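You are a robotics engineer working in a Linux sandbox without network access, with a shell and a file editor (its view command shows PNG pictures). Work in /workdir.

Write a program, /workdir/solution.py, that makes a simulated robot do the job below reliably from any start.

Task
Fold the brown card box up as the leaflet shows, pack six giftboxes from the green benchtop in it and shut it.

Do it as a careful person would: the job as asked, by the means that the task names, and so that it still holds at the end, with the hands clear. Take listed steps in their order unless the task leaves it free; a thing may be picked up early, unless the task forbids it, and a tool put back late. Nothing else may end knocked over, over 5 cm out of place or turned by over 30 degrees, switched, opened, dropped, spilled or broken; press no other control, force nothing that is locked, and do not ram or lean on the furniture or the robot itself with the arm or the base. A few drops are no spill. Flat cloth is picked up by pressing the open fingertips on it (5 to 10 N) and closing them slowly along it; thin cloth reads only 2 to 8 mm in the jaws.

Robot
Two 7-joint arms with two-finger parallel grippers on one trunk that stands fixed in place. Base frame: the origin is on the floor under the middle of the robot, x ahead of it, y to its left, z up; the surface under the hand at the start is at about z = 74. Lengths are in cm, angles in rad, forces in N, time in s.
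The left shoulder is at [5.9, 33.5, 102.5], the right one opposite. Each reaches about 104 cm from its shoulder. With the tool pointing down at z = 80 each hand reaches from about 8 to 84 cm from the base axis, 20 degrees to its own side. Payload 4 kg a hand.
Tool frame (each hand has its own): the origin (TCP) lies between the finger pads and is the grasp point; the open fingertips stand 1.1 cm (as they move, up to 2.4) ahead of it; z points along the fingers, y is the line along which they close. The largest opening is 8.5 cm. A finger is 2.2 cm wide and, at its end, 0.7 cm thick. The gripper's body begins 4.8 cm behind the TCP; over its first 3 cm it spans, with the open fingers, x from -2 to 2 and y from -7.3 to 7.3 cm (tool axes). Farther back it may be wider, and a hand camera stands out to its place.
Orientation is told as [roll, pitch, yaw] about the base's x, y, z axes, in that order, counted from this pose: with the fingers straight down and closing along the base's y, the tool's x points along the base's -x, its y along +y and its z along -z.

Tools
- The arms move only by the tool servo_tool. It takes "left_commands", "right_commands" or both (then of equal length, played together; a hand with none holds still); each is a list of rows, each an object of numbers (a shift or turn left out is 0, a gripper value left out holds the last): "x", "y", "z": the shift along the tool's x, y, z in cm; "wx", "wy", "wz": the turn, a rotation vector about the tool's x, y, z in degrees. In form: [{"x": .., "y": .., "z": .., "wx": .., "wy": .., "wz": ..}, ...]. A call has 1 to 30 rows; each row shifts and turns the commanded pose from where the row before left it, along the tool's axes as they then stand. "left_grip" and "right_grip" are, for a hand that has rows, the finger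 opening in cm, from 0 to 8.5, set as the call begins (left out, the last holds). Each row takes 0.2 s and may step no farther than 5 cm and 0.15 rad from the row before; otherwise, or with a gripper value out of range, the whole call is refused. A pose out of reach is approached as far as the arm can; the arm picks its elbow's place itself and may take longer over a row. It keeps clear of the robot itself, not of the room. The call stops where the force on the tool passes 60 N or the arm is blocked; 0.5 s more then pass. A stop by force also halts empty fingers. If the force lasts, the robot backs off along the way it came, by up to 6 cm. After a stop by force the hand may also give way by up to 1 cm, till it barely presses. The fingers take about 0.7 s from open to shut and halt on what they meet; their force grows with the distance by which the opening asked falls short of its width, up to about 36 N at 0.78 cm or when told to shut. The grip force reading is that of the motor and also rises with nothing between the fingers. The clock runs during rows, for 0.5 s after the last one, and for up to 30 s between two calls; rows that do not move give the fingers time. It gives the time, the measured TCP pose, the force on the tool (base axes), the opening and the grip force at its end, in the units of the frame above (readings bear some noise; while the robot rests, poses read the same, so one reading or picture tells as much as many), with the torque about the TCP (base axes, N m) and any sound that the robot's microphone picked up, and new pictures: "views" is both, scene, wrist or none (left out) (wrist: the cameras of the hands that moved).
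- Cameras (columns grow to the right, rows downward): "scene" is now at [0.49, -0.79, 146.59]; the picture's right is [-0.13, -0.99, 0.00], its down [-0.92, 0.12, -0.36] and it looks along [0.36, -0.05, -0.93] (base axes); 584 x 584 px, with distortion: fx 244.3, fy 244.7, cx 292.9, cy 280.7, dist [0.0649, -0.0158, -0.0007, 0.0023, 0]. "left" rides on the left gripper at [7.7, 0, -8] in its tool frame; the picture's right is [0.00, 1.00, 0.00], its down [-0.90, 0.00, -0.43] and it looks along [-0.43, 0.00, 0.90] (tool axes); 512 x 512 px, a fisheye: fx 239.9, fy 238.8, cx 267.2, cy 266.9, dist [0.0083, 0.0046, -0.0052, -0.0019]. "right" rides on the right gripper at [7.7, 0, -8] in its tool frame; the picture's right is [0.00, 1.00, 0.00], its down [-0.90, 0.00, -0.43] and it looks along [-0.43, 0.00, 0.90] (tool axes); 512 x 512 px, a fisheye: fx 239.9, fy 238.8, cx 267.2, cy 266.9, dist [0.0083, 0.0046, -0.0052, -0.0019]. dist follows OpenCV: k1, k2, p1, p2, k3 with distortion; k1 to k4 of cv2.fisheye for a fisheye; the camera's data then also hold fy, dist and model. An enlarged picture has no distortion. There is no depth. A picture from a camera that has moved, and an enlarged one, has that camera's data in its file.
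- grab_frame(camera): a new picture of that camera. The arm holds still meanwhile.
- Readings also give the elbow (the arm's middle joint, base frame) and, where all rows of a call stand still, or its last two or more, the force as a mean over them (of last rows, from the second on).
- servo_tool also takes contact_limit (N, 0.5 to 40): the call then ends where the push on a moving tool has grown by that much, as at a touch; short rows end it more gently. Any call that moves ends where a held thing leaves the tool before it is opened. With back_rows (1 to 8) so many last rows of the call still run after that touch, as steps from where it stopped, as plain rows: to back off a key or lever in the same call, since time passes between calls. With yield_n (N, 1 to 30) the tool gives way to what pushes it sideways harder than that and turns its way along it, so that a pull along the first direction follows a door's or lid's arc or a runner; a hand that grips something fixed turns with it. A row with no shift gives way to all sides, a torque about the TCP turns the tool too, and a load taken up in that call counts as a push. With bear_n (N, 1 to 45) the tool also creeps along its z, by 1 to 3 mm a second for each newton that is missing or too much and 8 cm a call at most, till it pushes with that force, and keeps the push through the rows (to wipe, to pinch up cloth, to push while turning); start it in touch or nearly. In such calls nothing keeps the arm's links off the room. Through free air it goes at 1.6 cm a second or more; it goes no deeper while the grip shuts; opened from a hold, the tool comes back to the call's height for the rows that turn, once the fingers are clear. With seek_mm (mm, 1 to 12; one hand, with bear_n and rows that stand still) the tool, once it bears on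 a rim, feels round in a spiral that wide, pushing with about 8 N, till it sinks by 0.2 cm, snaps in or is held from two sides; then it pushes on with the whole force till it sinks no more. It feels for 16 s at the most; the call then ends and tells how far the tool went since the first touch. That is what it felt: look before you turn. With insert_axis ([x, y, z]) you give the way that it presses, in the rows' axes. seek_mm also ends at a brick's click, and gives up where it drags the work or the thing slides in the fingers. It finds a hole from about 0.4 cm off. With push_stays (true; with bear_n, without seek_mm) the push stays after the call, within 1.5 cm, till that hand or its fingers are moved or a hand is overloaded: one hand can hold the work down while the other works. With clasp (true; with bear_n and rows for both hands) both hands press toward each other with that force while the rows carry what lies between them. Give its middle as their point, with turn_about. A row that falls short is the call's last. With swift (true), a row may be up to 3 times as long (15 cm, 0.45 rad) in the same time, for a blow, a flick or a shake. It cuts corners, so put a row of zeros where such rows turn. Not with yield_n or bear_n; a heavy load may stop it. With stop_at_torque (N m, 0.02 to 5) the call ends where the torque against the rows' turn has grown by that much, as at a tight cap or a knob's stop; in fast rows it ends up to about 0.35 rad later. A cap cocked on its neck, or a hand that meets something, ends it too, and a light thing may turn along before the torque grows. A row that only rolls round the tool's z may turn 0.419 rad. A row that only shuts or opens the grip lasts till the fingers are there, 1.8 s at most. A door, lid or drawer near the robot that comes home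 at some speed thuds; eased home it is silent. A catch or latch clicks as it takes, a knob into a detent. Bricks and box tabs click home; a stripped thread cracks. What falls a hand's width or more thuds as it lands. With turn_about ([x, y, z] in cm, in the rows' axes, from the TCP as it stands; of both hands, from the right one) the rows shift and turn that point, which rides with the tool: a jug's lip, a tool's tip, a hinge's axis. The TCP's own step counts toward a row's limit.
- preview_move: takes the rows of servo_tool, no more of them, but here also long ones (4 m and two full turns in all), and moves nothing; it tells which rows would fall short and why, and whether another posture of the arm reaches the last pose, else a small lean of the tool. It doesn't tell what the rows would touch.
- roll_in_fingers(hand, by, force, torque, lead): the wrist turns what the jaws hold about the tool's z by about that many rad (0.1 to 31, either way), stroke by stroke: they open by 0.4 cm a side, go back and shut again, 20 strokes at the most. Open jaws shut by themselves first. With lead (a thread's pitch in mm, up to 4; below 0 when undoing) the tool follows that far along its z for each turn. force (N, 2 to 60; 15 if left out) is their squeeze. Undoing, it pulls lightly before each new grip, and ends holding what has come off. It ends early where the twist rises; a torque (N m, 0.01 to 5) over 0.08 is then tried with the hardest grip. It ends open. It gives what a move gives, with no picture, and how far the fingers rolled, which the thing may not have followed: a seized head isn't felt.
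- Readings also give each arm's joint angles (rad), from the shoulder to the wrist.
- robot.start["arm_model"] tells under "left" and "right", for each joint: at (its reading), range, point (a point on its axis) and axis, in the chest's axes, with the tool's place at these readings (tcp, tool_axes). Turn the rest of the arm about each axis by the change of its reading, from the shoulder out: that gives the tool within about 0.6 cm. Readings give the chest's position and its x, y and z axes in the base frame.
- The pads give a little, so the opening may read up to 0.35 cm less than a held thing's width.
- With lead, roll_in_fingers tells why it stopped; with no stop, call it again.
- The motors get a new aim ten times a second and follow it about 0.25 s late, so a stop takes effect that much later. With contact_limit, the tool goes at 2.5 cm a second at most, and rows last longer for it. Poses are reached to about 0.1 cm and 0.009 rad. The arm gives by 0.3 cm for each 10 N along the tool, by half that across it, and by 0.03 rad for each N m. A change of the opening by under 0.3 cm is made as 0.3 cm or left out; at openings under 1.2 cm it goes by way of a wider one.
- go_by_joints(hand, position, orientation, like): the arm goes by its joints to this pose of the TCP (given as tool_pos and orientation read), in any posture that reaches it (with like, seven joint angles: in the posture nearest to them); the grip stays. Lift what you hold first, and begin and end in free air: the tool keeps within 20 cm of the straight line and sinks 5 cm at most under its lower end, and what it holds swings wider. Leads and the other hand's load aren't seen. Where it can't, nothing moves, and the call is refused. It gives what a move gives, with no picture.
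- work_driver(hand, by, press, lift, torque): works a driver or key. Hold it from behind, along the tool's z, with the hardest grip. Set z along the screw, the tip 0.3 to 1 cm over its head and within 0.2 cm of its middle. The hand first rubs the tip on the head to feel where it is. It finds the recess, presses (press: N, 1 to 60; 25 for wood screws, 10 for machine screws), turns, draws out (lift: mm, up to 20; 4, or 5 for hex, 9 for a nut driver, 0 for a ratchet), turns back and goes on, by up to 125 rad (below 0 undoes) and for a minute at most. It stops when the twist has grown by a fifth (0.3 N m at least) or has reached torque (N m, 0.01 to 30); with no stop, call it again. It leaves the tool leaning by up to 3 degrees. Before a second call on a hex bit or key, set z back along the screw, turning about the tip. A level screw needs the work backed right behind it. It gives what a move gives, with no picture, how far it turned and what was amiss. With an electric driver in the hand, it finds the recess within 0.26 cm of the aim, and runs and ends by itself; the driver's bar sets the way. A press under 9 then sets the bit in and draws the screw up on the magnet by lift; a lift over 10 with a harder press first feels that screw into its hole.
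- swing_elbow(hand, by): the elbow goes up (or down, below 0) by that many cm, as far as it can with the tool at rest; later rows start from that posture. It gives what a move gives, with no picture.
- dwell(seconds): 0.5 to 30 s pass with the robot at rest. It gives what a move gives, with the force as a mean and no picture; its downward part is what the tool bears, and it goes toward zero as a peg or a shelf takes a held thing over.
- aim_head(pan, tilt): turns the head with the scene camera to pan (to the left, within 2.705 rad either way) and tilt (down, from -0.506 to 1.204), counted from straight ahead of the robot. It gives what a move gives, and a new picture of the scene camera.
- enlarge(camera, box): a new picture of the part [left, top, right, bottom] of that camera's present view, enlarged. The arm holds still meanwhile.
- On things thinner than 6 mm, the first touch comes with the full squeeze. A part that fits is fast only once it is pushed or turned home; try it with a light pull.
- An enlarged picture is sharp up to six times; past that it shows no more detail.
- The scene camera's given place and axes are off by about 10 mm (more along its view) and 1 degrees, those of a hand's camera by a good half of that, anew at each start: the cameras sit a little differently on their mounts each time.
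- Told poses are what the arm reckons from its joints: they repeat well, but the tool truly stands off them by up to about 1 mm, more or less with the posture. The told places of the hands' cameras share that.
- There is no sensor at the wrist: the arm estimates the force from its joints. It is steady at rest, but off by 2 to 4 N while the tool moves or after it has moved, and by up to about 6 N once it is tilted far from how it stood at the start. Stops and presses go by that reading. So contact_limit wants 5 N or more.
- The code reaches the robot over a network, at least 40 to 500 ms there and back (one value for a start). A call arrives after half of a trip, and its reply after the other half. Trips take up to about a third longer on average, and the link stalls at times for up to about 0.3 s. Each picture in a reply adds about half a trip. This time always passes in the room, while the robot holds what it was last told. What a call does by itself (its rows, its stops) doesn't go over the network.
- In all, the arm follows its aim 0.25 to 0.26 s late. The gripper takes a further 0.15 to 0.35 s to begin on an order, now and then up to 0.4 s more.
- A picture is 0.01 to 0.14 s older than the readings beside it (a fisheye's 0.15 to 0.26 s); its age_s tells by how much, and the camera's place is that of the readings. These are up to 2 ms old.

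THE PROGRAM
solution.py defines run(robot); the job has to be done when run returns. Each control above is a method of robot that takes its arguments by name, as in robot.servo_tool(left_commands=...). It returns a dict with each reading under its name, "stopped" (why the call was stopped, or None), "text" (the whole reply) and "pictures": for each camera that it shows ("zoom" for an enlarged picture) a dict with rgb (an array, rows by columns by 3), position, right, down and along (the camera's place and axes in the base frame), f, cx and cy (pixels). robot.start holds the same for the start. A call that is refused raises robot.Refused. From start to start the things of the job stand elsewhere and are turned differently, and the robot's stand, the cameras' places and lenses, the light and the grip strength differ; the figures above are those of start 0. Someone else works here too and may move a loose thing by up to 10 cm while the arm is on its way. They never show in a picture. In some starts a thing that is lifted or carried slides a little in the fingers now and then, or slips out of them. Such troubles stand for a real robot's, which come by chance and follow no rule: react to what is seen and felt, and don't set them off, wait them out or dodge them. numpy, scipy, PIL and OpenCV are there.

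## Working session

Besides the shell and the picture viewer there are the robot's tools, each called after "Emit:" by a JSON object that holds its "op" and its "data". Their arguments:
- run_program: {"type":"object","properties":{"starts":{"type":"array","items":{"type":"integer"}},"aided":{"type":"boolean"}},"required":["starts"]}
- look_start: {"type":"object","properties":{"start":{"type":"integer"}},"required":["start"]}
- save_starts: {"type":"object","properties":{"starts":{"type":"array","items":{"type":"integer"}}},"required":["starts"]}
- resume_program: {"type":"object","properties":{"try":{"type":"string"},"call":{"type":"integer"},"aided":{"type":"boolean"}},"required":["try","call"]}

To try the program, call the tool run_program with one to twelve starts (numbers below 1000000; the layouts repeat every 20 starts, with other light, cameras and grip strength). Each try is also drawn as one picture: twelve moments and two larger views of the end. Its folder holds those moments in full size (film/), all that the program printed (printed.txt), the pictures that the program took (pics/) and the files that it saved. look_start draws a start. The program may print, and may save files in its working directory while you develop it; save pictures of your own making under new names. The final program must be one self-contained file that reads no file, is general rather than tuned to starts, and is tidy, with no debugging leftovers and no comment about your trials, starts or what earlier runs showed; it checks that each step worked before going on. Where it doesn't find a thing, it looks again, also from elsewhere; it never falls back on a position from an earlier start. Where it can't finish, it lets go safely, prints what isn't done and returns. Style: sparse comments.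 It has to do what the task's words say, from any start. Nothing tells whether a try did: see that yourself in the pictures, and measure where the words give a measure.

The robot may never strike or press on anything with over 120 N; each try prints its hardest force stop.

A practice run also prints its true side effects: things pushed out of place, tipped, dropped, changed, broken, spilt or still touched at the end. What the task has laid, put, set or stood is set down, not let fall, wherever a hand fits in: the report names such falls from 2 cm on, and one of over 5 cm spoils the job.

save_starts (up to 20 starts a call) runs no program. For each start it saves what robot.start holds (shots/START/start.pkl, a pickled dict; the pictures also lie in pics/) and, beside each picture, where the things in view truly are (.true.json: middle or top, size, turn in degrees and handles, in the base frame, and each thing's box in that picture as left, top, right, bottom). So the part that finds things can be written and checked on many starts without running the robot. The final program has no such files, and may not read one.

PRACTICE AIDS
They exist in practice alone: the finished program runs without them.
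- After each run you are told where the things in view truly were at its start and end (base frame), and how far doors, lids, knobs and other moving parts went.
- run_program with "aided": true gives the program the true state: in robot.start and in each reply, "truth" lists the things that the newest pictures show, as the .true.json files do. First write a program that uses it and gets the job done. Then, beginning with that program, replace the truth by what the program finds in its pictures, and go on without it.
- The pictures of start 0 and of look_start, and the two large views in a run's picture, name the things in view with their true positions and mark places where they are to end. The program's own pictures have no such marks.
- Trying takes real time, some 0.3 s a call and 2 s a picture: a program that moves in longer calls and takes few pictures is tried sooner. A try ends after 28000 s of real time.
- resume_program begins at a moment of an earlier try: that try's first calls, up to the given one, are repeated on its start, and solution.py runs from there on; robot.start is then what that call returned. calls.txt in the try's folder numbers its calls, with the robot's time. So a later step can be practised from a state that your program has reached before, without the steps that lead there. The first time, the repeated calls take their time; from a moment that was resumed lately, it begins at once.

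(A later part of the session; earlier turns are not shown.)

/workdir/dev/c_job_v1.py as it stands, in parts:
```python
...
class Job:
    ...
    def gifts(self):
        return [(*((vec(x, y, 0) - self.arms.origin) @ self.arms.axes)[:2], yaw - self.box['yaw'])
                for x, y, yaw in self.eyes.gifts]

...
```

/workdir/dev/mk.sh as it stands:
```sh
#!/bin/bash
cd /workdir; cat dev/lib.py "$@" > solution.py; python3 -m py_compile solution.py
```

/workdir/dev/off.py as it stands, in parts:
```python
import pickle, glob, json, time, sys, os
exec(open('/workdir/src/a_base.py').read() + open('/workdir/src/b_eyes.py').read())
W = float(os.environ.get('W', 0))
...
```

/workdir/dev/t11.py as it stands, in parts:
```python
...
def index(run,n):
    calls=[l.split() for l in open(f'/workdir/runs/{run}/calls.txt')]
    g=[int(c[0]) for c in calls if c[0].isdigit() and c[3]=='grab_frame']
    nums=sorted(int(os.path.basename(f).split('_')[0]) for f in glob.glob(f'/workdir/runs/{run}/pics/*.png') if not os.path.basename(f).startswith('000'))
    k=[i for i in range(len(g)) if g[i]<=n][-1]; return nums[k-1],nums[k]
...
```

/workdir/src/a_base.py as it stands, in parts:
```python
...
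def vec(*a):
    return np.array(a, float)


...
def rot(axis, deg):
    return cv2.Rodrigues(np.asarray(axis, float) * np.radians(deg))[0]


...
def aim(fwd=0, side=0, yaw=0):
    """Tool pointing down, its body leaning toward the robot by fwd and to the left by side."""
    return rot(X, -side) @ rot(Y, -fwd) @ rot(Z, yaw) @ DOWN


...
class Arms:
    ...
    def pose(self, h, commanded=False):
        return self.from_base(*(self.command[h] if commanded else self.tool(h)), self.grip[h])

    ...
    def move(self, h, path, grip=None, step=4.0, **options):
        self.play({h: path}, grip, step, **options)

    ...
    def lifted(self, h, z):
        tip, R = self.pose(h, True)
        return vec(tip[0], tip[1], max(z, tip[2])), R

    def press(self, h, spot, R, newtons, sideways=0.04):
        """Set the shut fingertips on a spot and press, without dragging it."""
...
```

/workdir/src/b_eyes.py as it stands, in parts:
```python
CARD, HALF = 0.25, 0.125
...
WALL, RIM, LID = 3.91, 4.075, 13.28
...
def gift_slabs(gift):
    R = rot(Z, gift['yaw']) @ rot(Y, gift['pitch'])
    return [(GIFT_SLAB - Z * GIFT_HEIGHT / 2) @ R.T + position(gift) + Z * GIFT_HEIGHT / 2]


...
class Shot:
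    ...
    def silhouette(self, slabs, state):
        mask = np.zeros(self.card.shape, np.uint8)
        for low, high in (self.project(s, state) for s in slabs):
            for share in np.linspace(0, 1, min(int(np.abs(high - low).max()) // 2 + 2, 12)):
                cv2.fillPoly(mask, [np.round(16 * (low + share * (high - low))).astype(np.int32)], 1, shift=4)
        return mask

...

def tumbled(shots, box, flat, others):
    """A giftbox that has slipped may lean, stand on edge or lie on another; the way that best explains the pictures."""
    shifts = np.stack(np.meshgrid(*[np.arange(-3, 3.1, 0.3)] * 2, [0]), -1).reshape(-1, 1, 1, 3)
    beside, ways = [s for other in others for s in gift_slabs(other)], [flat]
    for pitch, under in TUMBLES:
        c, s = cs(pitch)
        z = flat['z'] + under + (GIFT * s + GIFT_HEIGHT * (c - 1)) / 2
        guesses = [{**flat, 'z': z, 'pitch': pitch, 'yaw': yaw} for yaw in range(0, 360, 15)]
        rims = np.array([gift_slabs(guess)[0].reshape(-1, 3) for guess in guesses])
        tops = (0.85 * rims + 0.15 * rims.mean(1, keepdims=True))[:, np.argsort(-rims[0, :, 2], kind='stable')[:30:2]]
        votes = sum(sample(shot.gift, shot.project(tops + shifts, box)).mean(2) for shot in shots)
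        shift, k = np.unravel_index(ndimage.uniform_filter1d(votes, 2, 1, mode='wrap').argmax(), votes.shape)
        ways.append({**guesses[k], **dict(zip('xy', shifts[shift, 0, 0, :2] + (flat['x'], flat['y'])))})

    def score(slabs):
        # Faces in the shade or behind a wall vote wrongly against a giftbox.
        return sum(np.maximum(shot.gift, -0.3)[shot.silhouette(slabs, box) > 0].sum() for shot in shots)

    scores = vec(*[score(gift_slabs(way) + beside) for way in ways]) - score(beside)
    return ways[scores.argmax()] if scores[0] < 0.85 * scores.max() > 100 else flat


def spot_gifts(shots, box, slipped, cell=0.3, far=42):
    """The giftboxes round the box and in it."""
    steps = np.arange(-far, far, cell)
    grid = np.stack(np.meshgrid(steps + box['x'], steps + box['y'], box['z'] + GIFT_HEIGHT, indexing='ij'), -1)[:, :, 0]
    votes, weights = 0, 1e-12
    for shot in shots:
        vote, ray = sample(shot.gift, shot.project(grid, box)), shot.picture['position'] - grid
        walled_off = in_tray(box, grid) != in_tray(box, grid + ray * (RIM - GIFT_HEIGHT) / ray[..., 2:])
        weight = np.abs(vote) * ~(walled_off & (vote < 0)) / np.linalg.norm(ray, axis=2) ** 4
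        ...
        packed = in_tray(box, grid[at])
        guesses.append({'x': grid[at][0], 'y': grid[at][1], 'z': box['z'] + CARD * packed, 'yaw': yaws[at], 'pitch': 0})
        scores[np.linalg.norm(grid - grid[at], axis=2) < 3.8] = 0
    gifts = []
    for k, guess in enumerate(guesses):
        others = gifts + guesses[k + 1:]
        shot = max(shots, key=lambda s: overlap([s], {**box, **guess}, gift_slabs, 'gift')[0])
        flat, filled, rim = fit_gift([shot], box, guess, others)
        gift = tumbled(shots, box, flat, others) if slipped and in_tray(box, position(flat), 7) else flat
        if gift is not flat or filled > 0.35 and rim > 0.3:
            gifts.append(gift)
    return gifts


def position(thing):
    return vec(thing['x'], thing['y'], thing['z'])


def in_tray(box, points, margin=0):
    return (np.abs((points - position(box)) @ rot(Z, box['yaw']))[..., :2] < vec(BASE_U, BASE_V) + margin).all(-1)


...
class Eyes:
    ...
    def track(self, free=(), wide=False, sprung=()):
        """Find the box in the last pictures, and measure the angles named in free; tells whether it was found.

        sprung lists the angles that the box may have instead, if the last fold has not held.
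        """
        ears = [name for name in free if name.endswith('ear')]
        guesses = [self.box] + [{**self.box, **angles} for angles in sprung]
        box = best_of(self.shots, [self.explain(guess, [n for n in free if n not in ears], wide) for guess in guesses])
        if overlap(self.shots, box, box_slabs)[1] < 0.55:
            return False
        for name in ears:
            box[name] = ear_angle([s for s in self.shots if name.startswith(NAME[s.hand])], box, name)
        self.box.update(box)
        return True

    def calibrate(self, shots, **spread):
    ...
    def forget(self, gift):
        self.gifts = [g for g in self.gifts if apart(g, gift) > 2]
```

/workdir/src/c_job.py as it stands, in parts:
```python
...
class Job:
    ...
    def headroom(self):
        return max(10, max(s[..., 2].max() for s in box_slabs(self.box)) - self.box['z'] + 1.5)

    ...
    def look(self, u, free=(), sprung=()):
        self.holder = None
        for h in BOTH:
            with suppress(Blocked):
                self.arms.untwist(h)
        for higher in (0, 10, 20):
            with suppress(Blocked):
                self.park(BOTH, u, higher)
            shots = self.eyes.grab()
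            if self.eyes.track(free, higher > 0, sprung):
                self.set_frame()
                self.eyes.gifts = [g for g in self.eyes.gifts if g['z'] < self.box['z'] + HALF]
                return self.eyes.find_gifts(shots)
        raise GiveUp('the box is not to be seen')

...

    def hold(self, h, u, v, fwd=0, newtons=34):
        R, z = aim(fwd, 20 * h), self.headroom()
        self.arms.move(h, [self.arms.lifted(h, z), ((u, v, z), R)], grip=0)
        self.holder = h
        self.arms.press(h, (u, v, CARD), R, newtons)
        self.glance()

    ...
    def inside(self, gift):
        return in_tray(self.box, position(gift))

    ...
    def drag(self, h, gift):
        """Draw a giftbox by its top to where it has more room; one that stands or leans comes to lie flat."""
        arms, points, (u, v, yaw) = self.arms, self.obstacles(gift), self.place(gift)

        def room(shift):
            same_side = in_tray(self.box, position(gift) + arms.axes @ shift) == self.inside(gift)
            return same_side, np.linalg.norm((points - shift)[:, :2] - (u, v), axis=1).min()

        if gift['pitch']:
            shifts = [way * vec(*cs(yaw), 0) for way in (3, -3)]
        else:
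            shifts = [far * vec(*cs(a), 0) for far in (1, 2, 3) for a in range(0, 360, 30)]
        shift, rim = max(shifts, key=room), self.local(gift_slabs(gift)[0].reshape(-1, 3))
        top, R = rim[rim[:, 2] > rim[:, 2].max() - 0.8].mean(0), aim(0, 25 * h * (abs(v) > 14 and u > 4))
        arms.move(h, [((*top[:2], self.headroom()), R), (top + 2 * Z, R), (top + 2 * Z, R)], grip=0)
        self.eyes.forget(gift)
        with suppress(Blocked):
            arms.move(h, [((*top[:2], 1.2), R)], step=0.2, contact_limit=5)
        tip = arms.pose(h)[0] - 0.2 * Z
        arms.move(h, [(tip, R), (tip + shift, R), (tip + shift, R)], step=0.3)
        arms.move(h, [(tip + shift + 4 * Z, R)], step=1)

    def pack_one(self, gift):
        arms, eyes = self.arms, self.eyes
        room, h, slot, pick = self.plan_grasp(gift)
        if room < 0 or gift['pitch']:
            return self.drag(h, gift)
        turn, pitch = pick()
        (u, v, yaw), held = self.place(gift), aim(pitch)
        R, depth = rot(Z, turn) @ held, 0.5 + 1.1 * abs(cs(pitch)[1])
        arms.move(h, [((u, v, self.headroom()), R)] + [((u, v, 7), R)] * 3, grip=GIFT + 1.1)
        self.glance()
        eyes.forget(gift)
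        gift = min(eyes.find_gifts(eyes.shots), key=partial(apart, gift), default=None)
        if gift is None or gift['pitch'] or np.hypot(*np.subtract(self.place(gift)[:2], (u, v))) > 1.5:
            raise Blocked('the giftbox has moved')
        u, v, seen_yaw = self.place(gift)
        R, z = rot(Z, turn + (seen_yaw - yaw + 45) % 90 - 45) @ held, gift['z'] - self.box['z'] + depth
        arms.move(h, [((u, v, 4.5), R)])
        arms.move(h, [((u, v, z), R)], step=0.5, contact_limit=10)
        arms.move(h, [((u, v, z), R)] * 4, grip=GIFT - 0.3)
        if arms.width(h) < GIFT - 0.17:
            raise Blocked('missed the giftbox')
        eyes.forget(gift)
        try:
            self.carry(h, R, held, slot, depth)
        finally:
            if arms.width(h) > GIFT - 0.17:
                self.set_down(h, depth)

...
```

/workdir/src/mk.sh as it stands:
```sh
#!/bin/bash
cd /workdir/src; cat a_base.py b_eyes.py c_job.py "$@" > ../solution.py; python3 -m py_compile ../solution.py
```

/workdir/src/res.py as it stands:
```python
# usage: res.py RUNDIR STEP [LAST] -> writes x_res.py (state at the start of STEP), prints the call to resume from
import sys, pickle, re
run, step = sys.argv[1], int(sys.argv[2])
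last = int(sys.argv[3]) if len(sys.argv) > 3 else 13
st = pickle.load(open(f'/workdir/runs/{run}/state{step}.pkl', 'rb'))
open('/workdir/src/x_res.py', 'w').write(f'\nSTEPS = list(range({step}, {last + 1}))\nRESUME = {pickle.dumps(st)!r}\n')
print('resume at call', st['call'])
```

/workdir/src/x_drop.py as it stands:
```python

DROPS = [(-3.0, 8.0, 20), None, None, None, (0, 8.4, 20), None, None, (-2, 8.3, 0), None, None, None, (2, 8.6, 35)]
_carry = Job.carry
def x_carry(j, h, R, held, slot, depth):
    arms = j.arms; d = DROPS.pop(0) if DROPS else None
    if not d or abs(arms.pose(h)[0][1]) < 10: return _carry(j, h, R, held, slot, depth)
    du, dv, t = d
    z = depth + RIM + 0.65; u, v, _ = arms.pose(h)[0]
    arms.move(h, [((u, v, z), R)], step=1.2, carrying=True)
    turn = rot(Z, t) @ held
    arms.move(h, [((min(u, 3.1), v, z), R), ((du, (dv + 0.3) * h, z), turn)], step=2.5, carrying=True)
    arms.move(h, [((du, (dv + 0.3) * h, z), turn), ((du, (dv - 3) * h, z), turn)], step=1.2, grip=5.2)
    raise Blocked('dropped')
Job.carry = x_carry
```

```bash
cd /workdir; cp src/b_eyes.py dev/b_eyes_v2.py; cp src/c_job.py dev/c_job_v4.py
python3 - <<'E'
import re
p='/workdir/src/b_eyes.py'; s=open(p).read()
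old=s[s.index("    def score(slabs):\n        # Faces in the shade"):s.index("def spot_gifts")]
new='''    scores = vec(*[explained(shots, box, way, others) for way in ways])
    return ways[scores.argmax()] if scores[0] < 0.85 * scores.max() > 100 else flat


'''
s=s.replace(old,new)
s=s.replace('''    beside, ways = [s for other in others for s in gift_slabs(other)], [flat]
''','''    ways = [flat]
''')
s=s.replace('''def tumbled(shots''','''def explained(shots, box, gift, others=()):
    """The votes that this giftbox alone accounts for; those against it may be owed to shade or a wall, and count less."""
    beside = [s for other in others for s in gift_slabs(other)]
    return sum(np.maximum(shot.gift, -0.3)[shot.silhouette(gift_slabs(gift), box) > shot.silhouette(beside, box)].sum()
               for shot in shots)


def tumbled(shots''')
old=s[s.index("        gift = tumbled(shots, box, flat, others) if slipped"):s.index("def position")]
new='''        jumbled = slipped and in_tray(box, position(flat), 7)
        gift = tumbled(shots, box, flat, others) if jumbled else flat
        if gift is not flat or filled > 0.35 and rim > 0.3 or jumbled and filled > 0.6:
            gifts.append(gift)

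    def own_share(gift):
        return explained(shots, box, gift, [g for g in gifts if g is not gift]) / max(explained(shots, box, gift), 1)

    while slipped and gifts and min(map(own_share, gifts)) < 0.35:
        gifts.remove(min(gifts, key=own_share))
    return gifts


'''
s=s.replace(old,new)
s=s.replace('''        self.box.update(box)
        return True
''','''        for gift in self.gifts:
            if gift['z'] > self.box['z'] + HALF and in_tray(self.box, position(gift)):
                turn = box['yaw'] - self.box['yaw']
                x, y, _ = position(box) + rot(Z, turn) @ (position(gift) - position(self.box))
                gift.update(x=x, y=y, yaw=gift['yaw'] + turn)
        self.box.update(box)
        return True
''')
open(p,'w').write(s)
E
python3 dev/t13.py 057_start16 400 4 326q 344q 394 401 408q 419q 423q 427q 471q 485 498q 511 528q
```

```text
326 (-3.1 -6.9 y18 p0 z0.2) (3.0 -0.3 y1 p0 z0.2) (-2.4 0.1 y0 p0 z0.2) (-8.9 -23.8 y8 p0 z0.0) (-10.1 17.7 y19 p0 z0.0) (-18.9 18.9 y18 p0 z0.0)
  true (-3.2 -6.9 t0) (3.0 0.1 t0) (-2.4 0.2 t0) (-10.0 17.7 t0) (-9.0 -23.8 t0) (-18.7 19.0 t0)
344 (-11.1 16.8 y20 p0 z0.0) (3.0 -0.5 y0 p0 z0.2) (-2.4 0.0 y0 p0 z0.2) (-9.8 -24.6 y7 p0 z0.0) (-2.8 -5.4 y115 p0 z1.8) (-19.9 18.1 y18 p0 z0.0)
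  true (-2.9 -6.9 t0) (3.0 -0.0 t0) (-2.4 0.2 t0) (-11.0 16.9 t0) (-10.0 -24.6 t0) (-19.6 18.2 t0)
394 (-3.0 -6.7 y18 p0 z0.2) (-2.5 0.2 y2 p0 z0.2) (3.0 -0.0 y2 p0 z0.2) (3.1 -5.7 y2 p0 z0.2) (-20.3 17.0 y18 p0 z0.0) (1.0 6.6 y116 p90 z1.5)
  true (-3.0 -6.6 t0) (3.0 0.1 t0) (-2.5 0.3 t0) (3.0 -5.8 t0) (0.9 6.9 t90) (-19.9 17.1 t0)
401 (3.0 0.1 y4 p0 z0.2) (-2.4 0.4 y2 p0 z0.2) (-3.0 -6.7 y17 p0 z0.2) (3.1 -5.7 y1 p0 z0.2) (-19.4 17.8 y17 p0 z0.0) (0.9 6.8 y130 p90 z1.5)
  true (-3.1 -6.6 t0) (2.9 0.1 t0) (-2.5 0.3 t0) (3.1 -5.8 t0) (0.8 6.7 t90) (-19.1 17.8 t0)
408 (-3.0 -6.7 y18 p0 z0.2) (3.0 -5.7 y1 p0 z0.2) (-2.5 0.2 y1 p0 z0.2) (3.0 -0.3 y2 p0 z0.2) (1.7 4.0 y17 p0 z0.2) (-19.7 17.5 y17 p0 z0.0)
  true (-3.1 -6.7 t0) (3.0 0.1 t0) (-2.5 0.2 t0) (3.0 -5.8 t0) (1.6 4.5 t156) (-19.5 17.6 t0)
419 (-3.3 -6.9 y16 p0 z0.2) (2.9 -5.9 y0 p0 z0.2) (-2.6 0.1 y180 p0 z0.2) (2.9 -0.1 y1 p0 z0.2) (-19.6 17.8 y17 p0 z0.0) (2.1 2.8 y9 p0 z0.2)
  true (-2.9 -6.7 t0) (3.1 0.2 t0) (-2.4 0.3 t0) (3.1 -5.7 t0) (1.7 4.6 t157) (-19.4 17.5 t0)
423 (-3.0 -6.7 y17 p0 z0.2) (3.1 -5.7 y1 p0 z0.2) (-2.4 0.1 y1 p0 z0.2) (3.0 -0.4 y2 p0 z0.2) (1.8 3.9 y16 p0 z0.2) (-19.8 17.5 y18 p0 z0.0)
  true (-3.1 -6.7 t0) (3.0 0.1 t0) (-2.5 0.3 t0) (3.0 -5.8 t0) (1.6 4.6 t157) (-19.5 17.6 t0)
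427 (-3.3 -6.9 y17 p0 z0.2) (3.0 -5.9 y0 p0 z0.2) (-2.6 0.1 y0 p0 z0.2) (2.9 -0.0 y1 p0 z0.2) (-19.6 17.8 y17 p0 z0.0) (2.0 4.0 y24 p0 z0.2)
  true (-2.9 -6.6 t0) (3.1 0.2 t0) (-2.4 0.3 t0) (3.1 -5.7 t0) (1.7 4.6 t157) (-19.4 17.5 t0)
471 (-2.9 -6.6 y17 p0 z0.2) (3.1 -5.7 y1 p0 z0.2) (-2.4 0.4 y2 p0 z0.2) (3.0 -0.2 y3 p0 z0.2) (-2.0 5.8 y1 p0 z0.2) (2.5 4.1 y8 p0 z0.2)
  true (-3.0 -6.6 t0) (3.0 -0.1 t0) (-2.5 0.2 t0) (3.0 -5.8 t0) (2.5 4.3 t180) (-1.9 6.0 t0)
485 (-2.9 -6.3 y19 p0 z0.2) (3.1 -5.7 y1 p0 z0.2) (-2.4 0.1 y1 p0 z0.2) (3.1 -0.2 y2 p0 z0.2) (-2.0 6.1 y2 p0 z0.2) (2.4 4.4 y7 p0 z0.2)
  true (-3.0 -6.4 t0) (3.0 -0.0 t0) (-2.5 0.2 t0) (3.0 -5.7 t0) (2.5 4.3 t180) (-2.0 6.0 t0)
498 (-3.0 -6.2 y18 p0 z0.2) (3.0 -5.7 y2 p0 z0.2) (-2.5 0.2 y1 p0 z0.2) (3.0 -0.3 y2 p0 z0.2) (-2.0 6.0 y1 p0 z0.2) (2.4 4.4 y8 p0 z0.2)
  true (-3.1 -6.2 t0) (3.1 0.0 t0) (-2.5 0.3 t0) (2.9 -5.7 t0) (2.5 4.4 t180) (-2.0 6.1 t0)
511 (-2.8 -6.2 y15 p0 z0.2) (3.3 -5.8 y179 p0 z0.2) (-1.7 5.9 y7 p0 z0.2) (2.8 -0.6 y5 p0 z0.2) (-1.0 1.9 y131 p65 z1.7)
  true (-3.0 -6.3 t0) (3.1 -0.0 t0) (-2.5 0.2 t0) (3.0 -5.8 t0) (2.5 4.3 t180) (-2.0 6.0 t0)
528 (-2.9 -6.2 y18 p0 z0.2) (3.1 -5.7 y1 p0 z0.2) (-2.5 0.1 y2 p0 z0.2) (3.1 -0.3 y1 p0 z0.2) (-2.0 6.1 y1 p0 z0.2) (2.4 4.4 y8 p0 z0.2)
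  true (-2.9 -6.3 t0) (3.0 -0.0 t0) (-2.5 0.3 t0) (3.0 -5.7 t0) (2.5 4.4 t180) (-2.0 6.0 t0)
```

```bash
cd /workdir; python3 - <<'E'
p='/workdir/src/c_job.py'; s=open(p).read()
s=s.replace('''                self.eyes.gifts = [g for g in self.eyes.gifts if g['z'] < self.box['z'] + HALF]
''','')
s=s.replace('''    def hold(self, h, u, v, fwd=0, newtons=34):
        R, z = aim(fwd, 20 * h), self.headroom()
        self.arms.move(h, [self.arms.lifted(h, z), ((u, v, z), R)], grip=0)
        self.holder = h
        self.arms.press(h, (u, v, CARD), R, newtons)
''','''    def hold(self, h, u, v, fwd=0, newtons=34, height=CARD):
        R, z = aim(fwd, 20 * h), self.headroom()
        self.arms.move(h, [self.arms.lifted(h, z), ((u, v, z), R)], grip=0)
        self.holder = h
        self.arms.press(h, (u, v, height), R, newtons)
''')
old=s[s.index("        top, R = rim[rim[:, 2] > rim"):s.index("    def pack_one")]
new='''        top = rim[rim[:, 2] > rim[:, 2].max() - 0.8].mean(0)
        R = aim(0, h * (25 if abs(v) > 14 and u > 4 else 12 if abs(v) < 6 else 0))
        arms.move(h, [((*top[:2], self.headroom()), R), (top + 2 * Z, R), (top + 2 * Z, R)], grip=0)
        with suppress(Blocked):
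            arms.move(h, [((*top[:2], 1.2), R)], step=0.2, contact_limit=5)
        self.eyes.forget(gift)
        if self.inside(gift):
            self.hold(-h, -6.8, -7.5 * h, 0, 28, RIM + HALF)
        tip = arms.pose(h)[0] - 0.2 * Z
        arms.move(h, [(tip, R), (tip + shift, R), (tip + shift, R)], step=0.3)
        arms.move(h, [(tip + shift + 4 * Z, R)], step=1)

'''
s=s.replace(old,new)
open(p,'w').write(s)
E
SL=1 python3 dev/t11.py; SL=0 python3 dev/t11.py; python3 src/res.py 054_start16 12 13; src/mk.sh dbg.py x_res.py x_drop.py
```

```text
62 looks; seen 344 true 372 err p50/p90/p99 [0.15 0.28 0.45] time 0.57
054_start13 311 5 6 ['0.2@[3. 6.] p0 z1.8']
054_start13 358 5 6 ['0.2@[3. 6.] p0 z1.8']
054_start13 384 4 6 ['0.3@[3. 6.] p0 z1.8']
62 looks; seen 343 true 372 err p50/p90/p99 [0.15 0.29 0.45] time 0.15
resume at call 234
```

Emit:
{"op": "resume_program", "data": {"try": "054_start16", "call": 234, "aided": true}}

```text
start 16: the program ran to its end; ended at 796 s after 204 calls; force stops 0; side effects: giftbox was let fall 3 cm into its place; picture: runs/058_start16/film.png
truly, at the start (base frame, cm): brown card box middle [38.1, 6.0, 74.1], turned -101.0 degrees; giftbox middle [28.3, -11.8, 74.8], turned -94.0 degrees; brown card box inside top [38.3, 5.9, 74.3], turned -101.0 degrees; giftbox middle [46.2, -16.3, 74.8], turned -72.0 degrees; giftbox middle [26.5, 32.0, 74.8], turned -82.0 degrees; giftbox middle [34.8, 29.2, 74.8], turned -80.0 degrees; giftbox middle [37.0, -14.2, 74.8], turned -82.0 degrees; giftbox middle [40.4, 35.7, 74.8], turned -106.0 degrees; brown card box right back ear middle [44.8, -7.6, 74.1], turned to 0.0 degrees (shut 90.0, open 0.0); brown card box right lid wing middle [53.7, -8.3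, 74.1], turned to 0.0 degrees (shut 90.0, open 0.0); brown card box left side middle [40.3, 17.9, 74.1], turned to 0.0 degrees (shut 90.0, open 0.0); brown card box left back ear middle [49.2, 16.2, 74.1], turned to 0.0 degrees (shut 90.0, open 0.0); brown card box right side middle [35.9, -5.9, 74.1], turned to 0.0 degrees (shut 90.0, open 0.0); brown card box back wall middle [47.1, 4.3, 74.1], turned to -0.0 degrees (shut 90.0, open 0.0); brown card box left front ear middle [31.2, 19.5, 74.1], turned to 0.0 degrees (shut 90.0, open 0.0); brown card box lid middle [55.5, 2.7, 74.1], turned to 0.0 degrees (shut 90.0, open 0.0)
truly, at the end (base frame, cm): brown card box middle [36.8, 6.4, 74.1], turned -99.0 degrees; brown card box inside top [37.0, 6.4, 74.3], turned -99.0 degrees; brown card box left lid wing middle [38.7, 15.8, 76.4], turned to 93.0 degrees (shut 90.0, open 0.0); brown card box left side middle [38.3, 16.4, 76.1], turned to 89.6 degrees (shut 90.0, open 0.0); brown card box right lid wing middle [35.9, -3.2, 76.4], turned to 93.4 degrees (shut 90.0, open 0.0); brown card box right side middle [35.3, -3.6, 76.1], turned to 90.0 degrees (shut 90.0, open 0.0); brown card box lid middle [37.5, 6.3, 77.9], turned to 94.7 degrees (shut 90.0, open 0.0); brown card box back wall middle [44.0, 5.3, 76.1], turned to 86.8 degrees (shut 90.0, open 0.0); brown card box wall top middle [30.0, 7.4, 78.0], turned to 94.2 degrees (shut 90.0, open 0.0); brown card box lid flap middle [30.9, 7.3, 76.2], turned to 84.6 degrees (shut 90.0, open 0.0); brown card box inner wall middle [30.4, 7.4, 76.1], turned to 84.7 degrees (shut 90.0, open 0.0); brown card box front wall middle [29.7, 7.5, 76.1], turned to 89.2 degrees (shut 90.0, open 0.0); green earring card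 middle [36.8, -33.4, 77.5], turned -90.0 degrees; yellow earring card middle [42.6, -33.4, 77.5], turned -90.0 degrees; yellow earring card middle [48.4, -33.4, 77.5], turned -90.0 degrees; red earring card middle [36.8, -40.0, 77.5], turned -90.0 degrees
truly, parts that move: brown card box right back ear turns from 90 (shut) to 0 (open) degrees: 0 at the start, 0 to 90 on the way, 89.3 at the end; brown card box right lid wing turns from 90 (shut) to 0 (open) degrees: 0 at the start, 0 to 94.4 on the way, 93.4 at the end; brown card box left side turns from 90 (shut) to 0 (open) degrees: 0 at the start, 0 to 89.7 on the way, 89.6 at the end; brown card box left back ear turns from 90 (shut) to 0 (open) degrees: 0 at the start, 0 to 89.2 on the way, 89.2 at the end; brown card box right side turns from 90 (shut) to 0 (open) degrees: 0 at the start, 0 to 90 on the way, 90 at the end; brown card box back wall turns from 90 (shut) to 0 (open) degrees: -0 at the start, -0 to 90.6 on the way, 86.8 at the end; brown card box left front ear turns from 90 (shut) to 0 (open) degrees: 0 at the start, 0 to 89.5 on the way, 89.5 at the end; brown card box lid turns from 90 (shut) to 0 (open) degrees: 0 at the start, -0.2 to 94.7 on the way, 94.7 at the end
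```

```bash
cd /workdir; cat runs/058*/log.txt | cut -c1-130 | grep -v 'glance sh\|carry sh'; cat dev/logs.sh
```

```text
-- step 12 at call 234
   [234] gift (3 -20 17) p0 z0.0 room 0.5 slot (-2.4, 0)
!RETREAT ['pack:1149', 'pack_one:1099', 'x_carry:1422'] dropped
 [250] look sh0.99 err(0.0 -0.1)+0.5   
!  [250] gift (-4 -8 7) p0 z0.2 room -0.7 slot (-2.4, 0)
!  [252] drag:1068 stopped in row 12 (right hand): the force on the tool changed by as much as was asked; the commanded pose now l
 [264] look sh0.99 err(-0.1 -0.1)+0.6   
!  [264] gift (-2 -5 6) p0 z0.2 room 0.5 slot (-2.4, 0)
   held (0.0 -0.1 0.1) p-0 0.93/0.75 true (-0.0 0.0 0.3) t0
 [281] look sh0.99 err(-0.0 -0.2)+0.6   
   [281] gift (-1 30 -5) p0 z0.0 room 0.5 slot (3.1, 0)
   held (-0.1 0.0 -0.1) p-0 0.92/0.69 true (-0.1 0.0 0.0) t0
 [298] look sh0.99 err(-0.1 -0.1)+0.5   
   [298] gift (-6 -19 6) p0 z0.0 room 0.5 slot (3.1, -5.9)
   held (-0.1 -0.1 0.1) p-1 0.93/0.69 true (-0.1 -0.0 0.2) t0
 [315] look sh0.99 err(-0.0 -0.1)+0.6   
   [315] gift (-6 22 18) p0 z0.0 room 0.5 slot (3.1, 5.9)
!RETREAT ['pack:1149', 'pack_one:1096'] missed the giftbox
 [326] look sh0.99 err(0.0 -0.1)+0.7   
   [326] gift (13 -21 28) p0 z0.0 room 0.5 slot (-2.4, -5.9)
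!RETREAT ['pack:1149', 'pack_one:1099', 'x_carry:1422'] dropped
 [342] look sh0.97 err(-0.0 -0.1)+0.6   
 [342] gifts seen 5 known 5 true 6
!  [345] gift (-4 -5 20) p0 z0.2 room -0.5 slot (-2.4, -5.9)
!  [347] drag:1068 stopped in row 11 (right hand): the force on the tool changed by as much as was asked; the commanded pose now l
 [359] look sh0.97 err(0.0 -0.1)+0.6   
!  [359] gift (-3 -7 22) p0 z0.2 room -0.0 slot (-2.4, -5.9)
!  [361] drag:1068 stopped in row 12 (right hand): the force on the tool changed by as much as was asked; the commanded pose now l
 [373] look sh0.97 err(0.0 -0.1)-0.1   
   [373] gift (-10 15 17) p0 z0.0 room 0.5 slot (3.1, 5.9)
   pack_one (17.1 -12.0) room 8.3 rank 0 
   held (-0.1 0.0 -0.1) p1 0.93/0.56 true (-0.1 -0.0 -0.0) t0
 [390] look sh0.97 err(-0.0 -0.1)-0.2   
   [390] gift (-14 24 16) p0 z0.0 room 0.5 slot (-2.4, 5.9)
   pack_one (15.5 -22.0) room 9.0 rank 0 
   held (-0.1 0.1 0.0) p-0 0.94/0.41 true (-0.1 0.0 0.2) t0
 [407] look sh0.97 err(0.0 -0.1)-0.2   
 [410] look sh0.97 err(-0.0 -0.1)-0.2 back wall=37 | S:90/90 EB:86/89 B:?/-0/49 W:94/94 
-- step 13 at call 410
 [438] look sh0.98 err(0.1 -0.1)+0.6 back wall=85(87) lid=93(95) | S:90/90 EB:89/89 B:87/95/? W:93/93 
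!DONE 438 calls 409s S:90/90 EF:90/90 EB:89/89 F:89/94/85 B:87/95/85 W:93/93
#!/bin/bash
# flagged log lines of a run batch
cd /workdir; n=${1:-$(ls -d runs/* | tail -1 | cut -c6-8)}
for d in runs/${n}_*; do echo "== $d"; grep "^!\|MOVED" $d/log.txt | cut -c1-${2:-170} | tail -${3:-14}; done
```

```bash
cd /workdir; src/mk.sh dbg.py
```

```text
(no output)
```

Emit:
{"op": "run_program", "data": {"starts": [7,14,19,13,0,3,4,8,11,12,15], "aided": true}}

```text
start 7: the program ran to its end; ended at 600 s after 276 calls; force stops 0; side effects: none; picture: runs/059_start7/film.png
truly, at the start (base frame, cm): brown card box middle [43.0, 8.8, 74.1], turned -80.0 degrees; giftbox middle [39.7, 29.8, 74.8], turned -84.0 degrees; brown card box inside top [43.2, 8.8, 74.3], turned -80.0 degrees; giftbox middle [34.9, -15.5, 74.8], turned -103.0 degrees; giftbox middle [60.5, -8.2, 74.8], turned -106.0 degrees; giftbox middle [44.5, -21.3, 74.8], turned -107.0 degrees; giftbox middle [48.9, 32.5, 74.8], turned -73.0 degrees; giftbox middle [28.8, 28.6, 74.8], turned -114.0 degrees; brown card box left back ear middle [49.9, 22.2, 74.1], turned to 0.0 degrees (shut 90.0, open 0.0); brown card box left lid wing middle [58.8, 22.8, 74.1], turned to 0.0 degrees (shut 90.0, open 0.0); brown card box right back ear middle [53.9, -1.6, 74.1], turned to 0.0 degrees (shut 90.0, open 0.0); brown card box right side middle [45.0, -3.2, 74.1], turned to 0.0 degrees (shut 90.0, open 0.0); brown card box left side middle [41.0, 20.7, 74.1], turned to 0.0 degrees (shut 90.0, open 0.0); yellow earring card middle [53.4, -38.4, 77.5], turned -90.0 degrees; yellow earring card middle [47.6, -38.4, 77.5], turned -90.0 degrees; brown card box right lid wing middle [62.6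, 0.8, 74.1], turned to 0.0 degrees (shut 90.0, open 0.0)
truly, at the end (base frame, cm): brown card box middle [42.4, 8.8, 74.1], turned -80.0 degrees; giftbox middle [39.7, 29.8, 74.8], turned -84.0 degrees; brown card box inside top [42.6, 8.9, 74.3], turned -80.0 degrees; giftbox middle [34.9, -15.5, 74.8], turned -103.0 degrees; giftbox middle [60.5, -8.2, 74.8], turned -106.0 degrees; giftbox middle [44.5, -21.3, 74.8], turned -107.0 degrees; giftbox middle [48.9, 32.5, 74.8], turned -73.0 degrees; giftbox middle [28.8, 28.6, 74.8], turned -114.0 degrees; brown card box left lid wing middle [55.2, 20.8, 82.1], turned to 95.4 degrees (shut 90.0, open 0.0); brown card box right lid wing middle [58.5, 2.0, 82.1], turned to 95.3 degrees (shut 90.0, open 0.0); brown card box lid flap middle [62.6, 12.4, 86.5], turned to 52.6 degrees (shut 90.0, open 0.0); brown card box left back ear middle [47.8, 17.9, 76.1], turned to 87.6 degrees (shut 90.0, open 0.0); brown card box right back ear middle [50.6, 2.2, 76.1], turned to 87.6 degrees (shut 90.0, open 0.0); brown card box lid middle [57.6, 11.5, 80.8], turned to 0.0 degrees (shut 90.0, open 0.0); brown card box left side middle [40.6, 18.9, 76.1], turned to 89.7 degrees (shut 90.0, open 0.0); brown card box right side middle [44.2, -1.2, 76.1], turned to 89.8 degrees (shut 90.0, open 0.0)
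truly, parts that move: brown card box left back ear turns from 90 (shut) to 0 (open) degrees: 0 at the start, -43 to 152.4 on the way, 87.6 at the end; brown card box left lid wing turns from 90 (shut) to 0 (open) degrees: 0 at the start, 0 to 160.5 on the way, 95.4 at the end; brown card box right back ear turns from 90 (shut) to 0 (open) degrees: 0 at the start, -43.4 to 151.3 on the way, 87.6 at the end; brown card box right side turns from 90 (shut) to 0 (open) degrees: 0 at the start, 0 to 150.1 on the way, 89.8 at the end; brown card box left side turns from 90 (shut) to 0 (open) degrees: 0 at the start, 0 to 149.9 on the way, 89.7 at the end; brown card box right lid wing turns from 90 (shut) to 0 (open) degrees: 0 at the start, 0 to 160.2 on the way, 95.3 at the end; brown card box left front ear turns from 90 (shut) to 0 (open) degrees: 0 at the start, -43 to 154.6 on the way, 89.5 at the end; brown card box back wall turns from 90 (shut) to 0 (open) degrees: -0 at the start, -0.5 to 47.5 on the way, 38.9 at the end

start 14: the program ran to its end; ended at 792 s after 366 calls; force stops 0; side effects: none; picture: runs/059_start14/film.png
truly, at the start (base frame, cm): brown card box middle [53.5, 8.0, 74.1], turned -99.0 degrees; giftbox middle [42.2, -9.6, 74.8], turned -98.0 degrees; brown card box inside top [53.7, 8.0, 74.3], turned -99.0 degrees; giftbox middle [46.6, 27.7, 74.8], turned -105.0 degrees; giftbox middle [64.0, -12.3, 74.8], turned -109.0 degrees; giftbox middle [60.9, 26.4, 74.8], turned -105.0 degrees; giftbox middle [54.0, -13.1, 74.8], turned -101.0 degrees; giftbox middle [41.9, 35.6, 74.8], turned -126.0 degrees; green earring card middle [51.8, -33.4, 77.5], turned -90.0 degrees; yellow earring card middle [57.6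, -33.4, 77.5], turned -90.0 degrees; brown card box right side middle [51.6, -3.9, 74.1], turned to 0.0 degrees (shut 90.0, open 0.0); brown card box right back ear middle [60.6, -5.3, 74.1], turned to 0.0 degrees (shut 90.0, open 0.0); yellow earring card middle [63.4, -33.4, 77.5], turned -90.0 degrees; brown card box right front ear middle [42.5, -2.5, 74.1], turned to 0.0 degrees (shut 90.0, open 0.0); red earring card middle [51.9, -40.0, 77.5], turned -90.0 degrees; green earring card middle [57.7, -40.0, 77.5], turned -90.0 degrees
truly, at the end (base frame, cm): brown card box inside top [46.0, 9.3, 74.3], turned -99.0 degrees; brown card box left lid wing middle [47.7, 18.8, 76.4], turned to 93.1 degrees (shut 90.0, open 0.0); brown card box left side middle [47.3, 19.4, 76.1], turned to 89.9 degrees (shut 90.0, open 0.0); brown card box right lid wing middle [44.9, -0.2, 76.4], turned to 94.7 degrees (shut 90.0, open 0.0); brown card box right side middle [44.3, -0.7, 76.1], turned to 89.9 degrees (shut 90.0, open 0.0); brown card box lid middle [46.5, 9.2, 77.9], turned to 94.8 degrees (shut 90.0, open 0.0); brown card box back wall middle [53.0, 8.3, 76.1], turned to 86.9 degrees (shut 90.0, open 0.0); brown card box wall top middle [39.0, 10.4, 78.1], turned to 89.5 degrees (shut 90.0, open 0.0); brown card box lid flap middle [39.8, 10.3, 76.1], turned to 84.6 degrees (shut 90.0, open 0.0); brown card box inner wall middle [39.4, 10.3, 76.1], turned to 89.5 degrees (shut 90.0, open 0.0); brown card box front wall middle [38.7, 10.4, 76.1], turned to 89.2 degrees (shut 90.0, open 0.0); green earring card middle [51.8, -33.4, 77.5], turned -90.0 degrees; yellow earring card middle [57.6, -33.4, 77.5], turned -90.0 degrees; yellow earring card middle [63.4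, -33.4, 77.5], turned -90.0 degrees; red earring card middle [51.9, -40.0, 77.5], turned -90.0 degrees; green earring card middle [57.7, -40.0, 77.5], turned -90.0 degrees
truly, parts that move: brown card box right side turns from 90 (shut) to 0 (open) degrees: 0 at the start, 0 to 148.8 on the way, 89.9 at the end; brown card box right back ear turns from 90 (shut) to 0 (open) degrees: 0 at the start, -38.3 to 150.1 on the way, 89.3 at the end; brown card box right front ear turns from 90 (shut) to 0 (open) degrees: 0 at the start, -38.3 to 153.5 on the way, 89.5 at the end; brown card box left front ear turns from 90 (shut) to 0 (open) degrees: 0 at the start, -28.2 to 155.3 on the way, 89.5 at the end; brown card box left back ear turns from 90 (shut) to 0 (open) degrees: 0 at the start, -28.2 to 152.2 on the way, 89.3 at the end; brown card box right lid wing turns from 90 (shut) to 0 (open) degrees: 0 at the start, 0 to 160.6 on the way, 94.7 at the end; brown card box left lid wing turns from 90 (shut) to 0 (open) degrees: 0 at the start, 0 to 157.8 on the way, 93.1 at the end; brown card box left side turns from 90 (shut) to 0 (open) degrees: 0 at the start, 0 to 146.5 on the way, 89.9 at the end

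start 19: the program ran to its end; ended at 865 s after 396 calls; force stops 0; side effects: none; picture: runs/059_start19/film.png
truly, at the start (base frame, cm): brown card box middle [35.1, -9.0, 74.1], turned -103.0 degrees; giftbox middle [24.9, 11.6, 74.8], turned -61.0 degrees; brown card box inside top [35.2, -9.1, 74.3], turned -103.0 degrees; giftbox middle [40.9, -28.8, 74.8], turned -102.0 degrees; giftbox middle [33.0, 11.1, 74.8], turned -58.0 degrees; giftbox middle [34.2, -36.1, 74.8], turned -103.0 degrees; giftbox middle [43.6, 10.9, 74.8], turned -55.0 degrees; giftbox middle [26.5, -27.2, 74.8], turned -48.0 degrees; yellow earring card middle [48.5, -53.4, 77.5], turned -90.0 degrees; yellow earring card middle [42.7, -53.4, 77.5], turned -90.0 degrees; red earring card middle [48.5, -60.0, 77.5], turned -90.0 degrees; green earring card middle [36.9, -53.4, 77.5], turned -90.0 degrees; green earring card middle [42.7, -60.0, 77.5], turned -90.0 degrees; card holder middle [43.0, -60.0, 74.8], turned -90.0 degrees; brown card box left lid wing middle [55.0, -2.1, 74.1], turned to 0.0 degrees (shut 90.0, open 0.0); red earring card middle [36.9, -60.0, 77.5], turned -90.0 degrees
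truly, at the end (base frame, cm): brown card box inside top [34.3, -9.2, 74.3], turned -104.0 degrees; brown card box right lid wing middle [32.3, -18.6, 76.4], turned to 93.0 degrees (shut 90.0, open 0.0); brown card box right side middle [31.6, -18.9, 76.1], turned to 90.0 degrees (shut 90.0, open 0.0); brown card box left lid wing middle [37.0, 0.1, 76.4], turned to 94.0 degrees (shut 90.0, open 0.0); brown card box left side middle [36.7, 0.7, 76.1], turned to 90.0 degrees (shut 90.0, open 0.0); brown card box lid middle [34.8, -9.3, 77.8], turned to 95.0 degrees (shut 90.0, open 0.0); brown card box back wall middle [41.2, -10.9, 76.1], turned to 86.9 degrees (shut 90.0, open 0.0); brown card box wall top middle [27.5, -7.4, 78.0], turned to 94.4 degrees (shut 90.0, open 0.0); brown card box lid flap middle [28.3, -7.6, 76.1], turned to 84.3 degrees (shut 90.0, open 0.0); brown card box inner wall middle [27.9, -7.5, 76.1], turned to 84.6 degrees (shut 90.0, open 0.0); brown card box front wall middle [27.2, -7.3, 76.1], turned to 89.3 degrees (shut 90.0, open 0.0); green earring card middle [36.9, -53.4, 77.5], turned -90.0 degrees; yellow earring card middle [42.7, -53.4, 77.5], turned -90.0 degrees; yellow earring card middle [48.5, -53.4, 77.5], turned -90.0 degrees; red earring card middle [36.9, -60.0, 77.5], turned -90.0 degrees; green earring card middle [42.7, -60.0, 77.5], turned -90.0 degrees
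truly, parts that move: brown card box left lid wing turns from 90 (shut) to 0 (open) degrees: 0 at the start, 0 to 159.4 on the way, 94 at the end; brown card box left back ear turns from 90 (shut) to 0 (open) degrees: 0 at the start, -51.1 to 152.2 on the way, 89.3 at the end; brown card box right back ear turns from 90 (shut) to 0 (open) degrees: 0 at the start, -38.3 to 152 on the way, 89.3 at the end; brown card box right side turns from 90 (shut) to 0 (open) degrees: 0 at the start, 0 to 148.8 on the way, 90 at the end; brown card box right lid wing turns from 90 (shut) to 0 (open) degrees: 0 at the start, 0 to 157.6 on the way, 93 at the end; brown card box left side turns from 90 (shut) to 0 (open) degrees: 0 at the start, 0 to 152.1 on the way, 90 at the end; brown card box back wall turns from 90 (shut) to 0 (open) degrees: -0 at the start, -0.5 to 90.6 on the way, 86.9 at the end; brown card box right front ear turns from 90 (shut) to 0 (open) degrees: 0 at the start, -38.4 to 152 on the way, 89.5 at the end

start 13: the program ran to its end; ended at 722 s after 365 calls; force stops 0; side effects: none; picture: runs/059_start13/film.png
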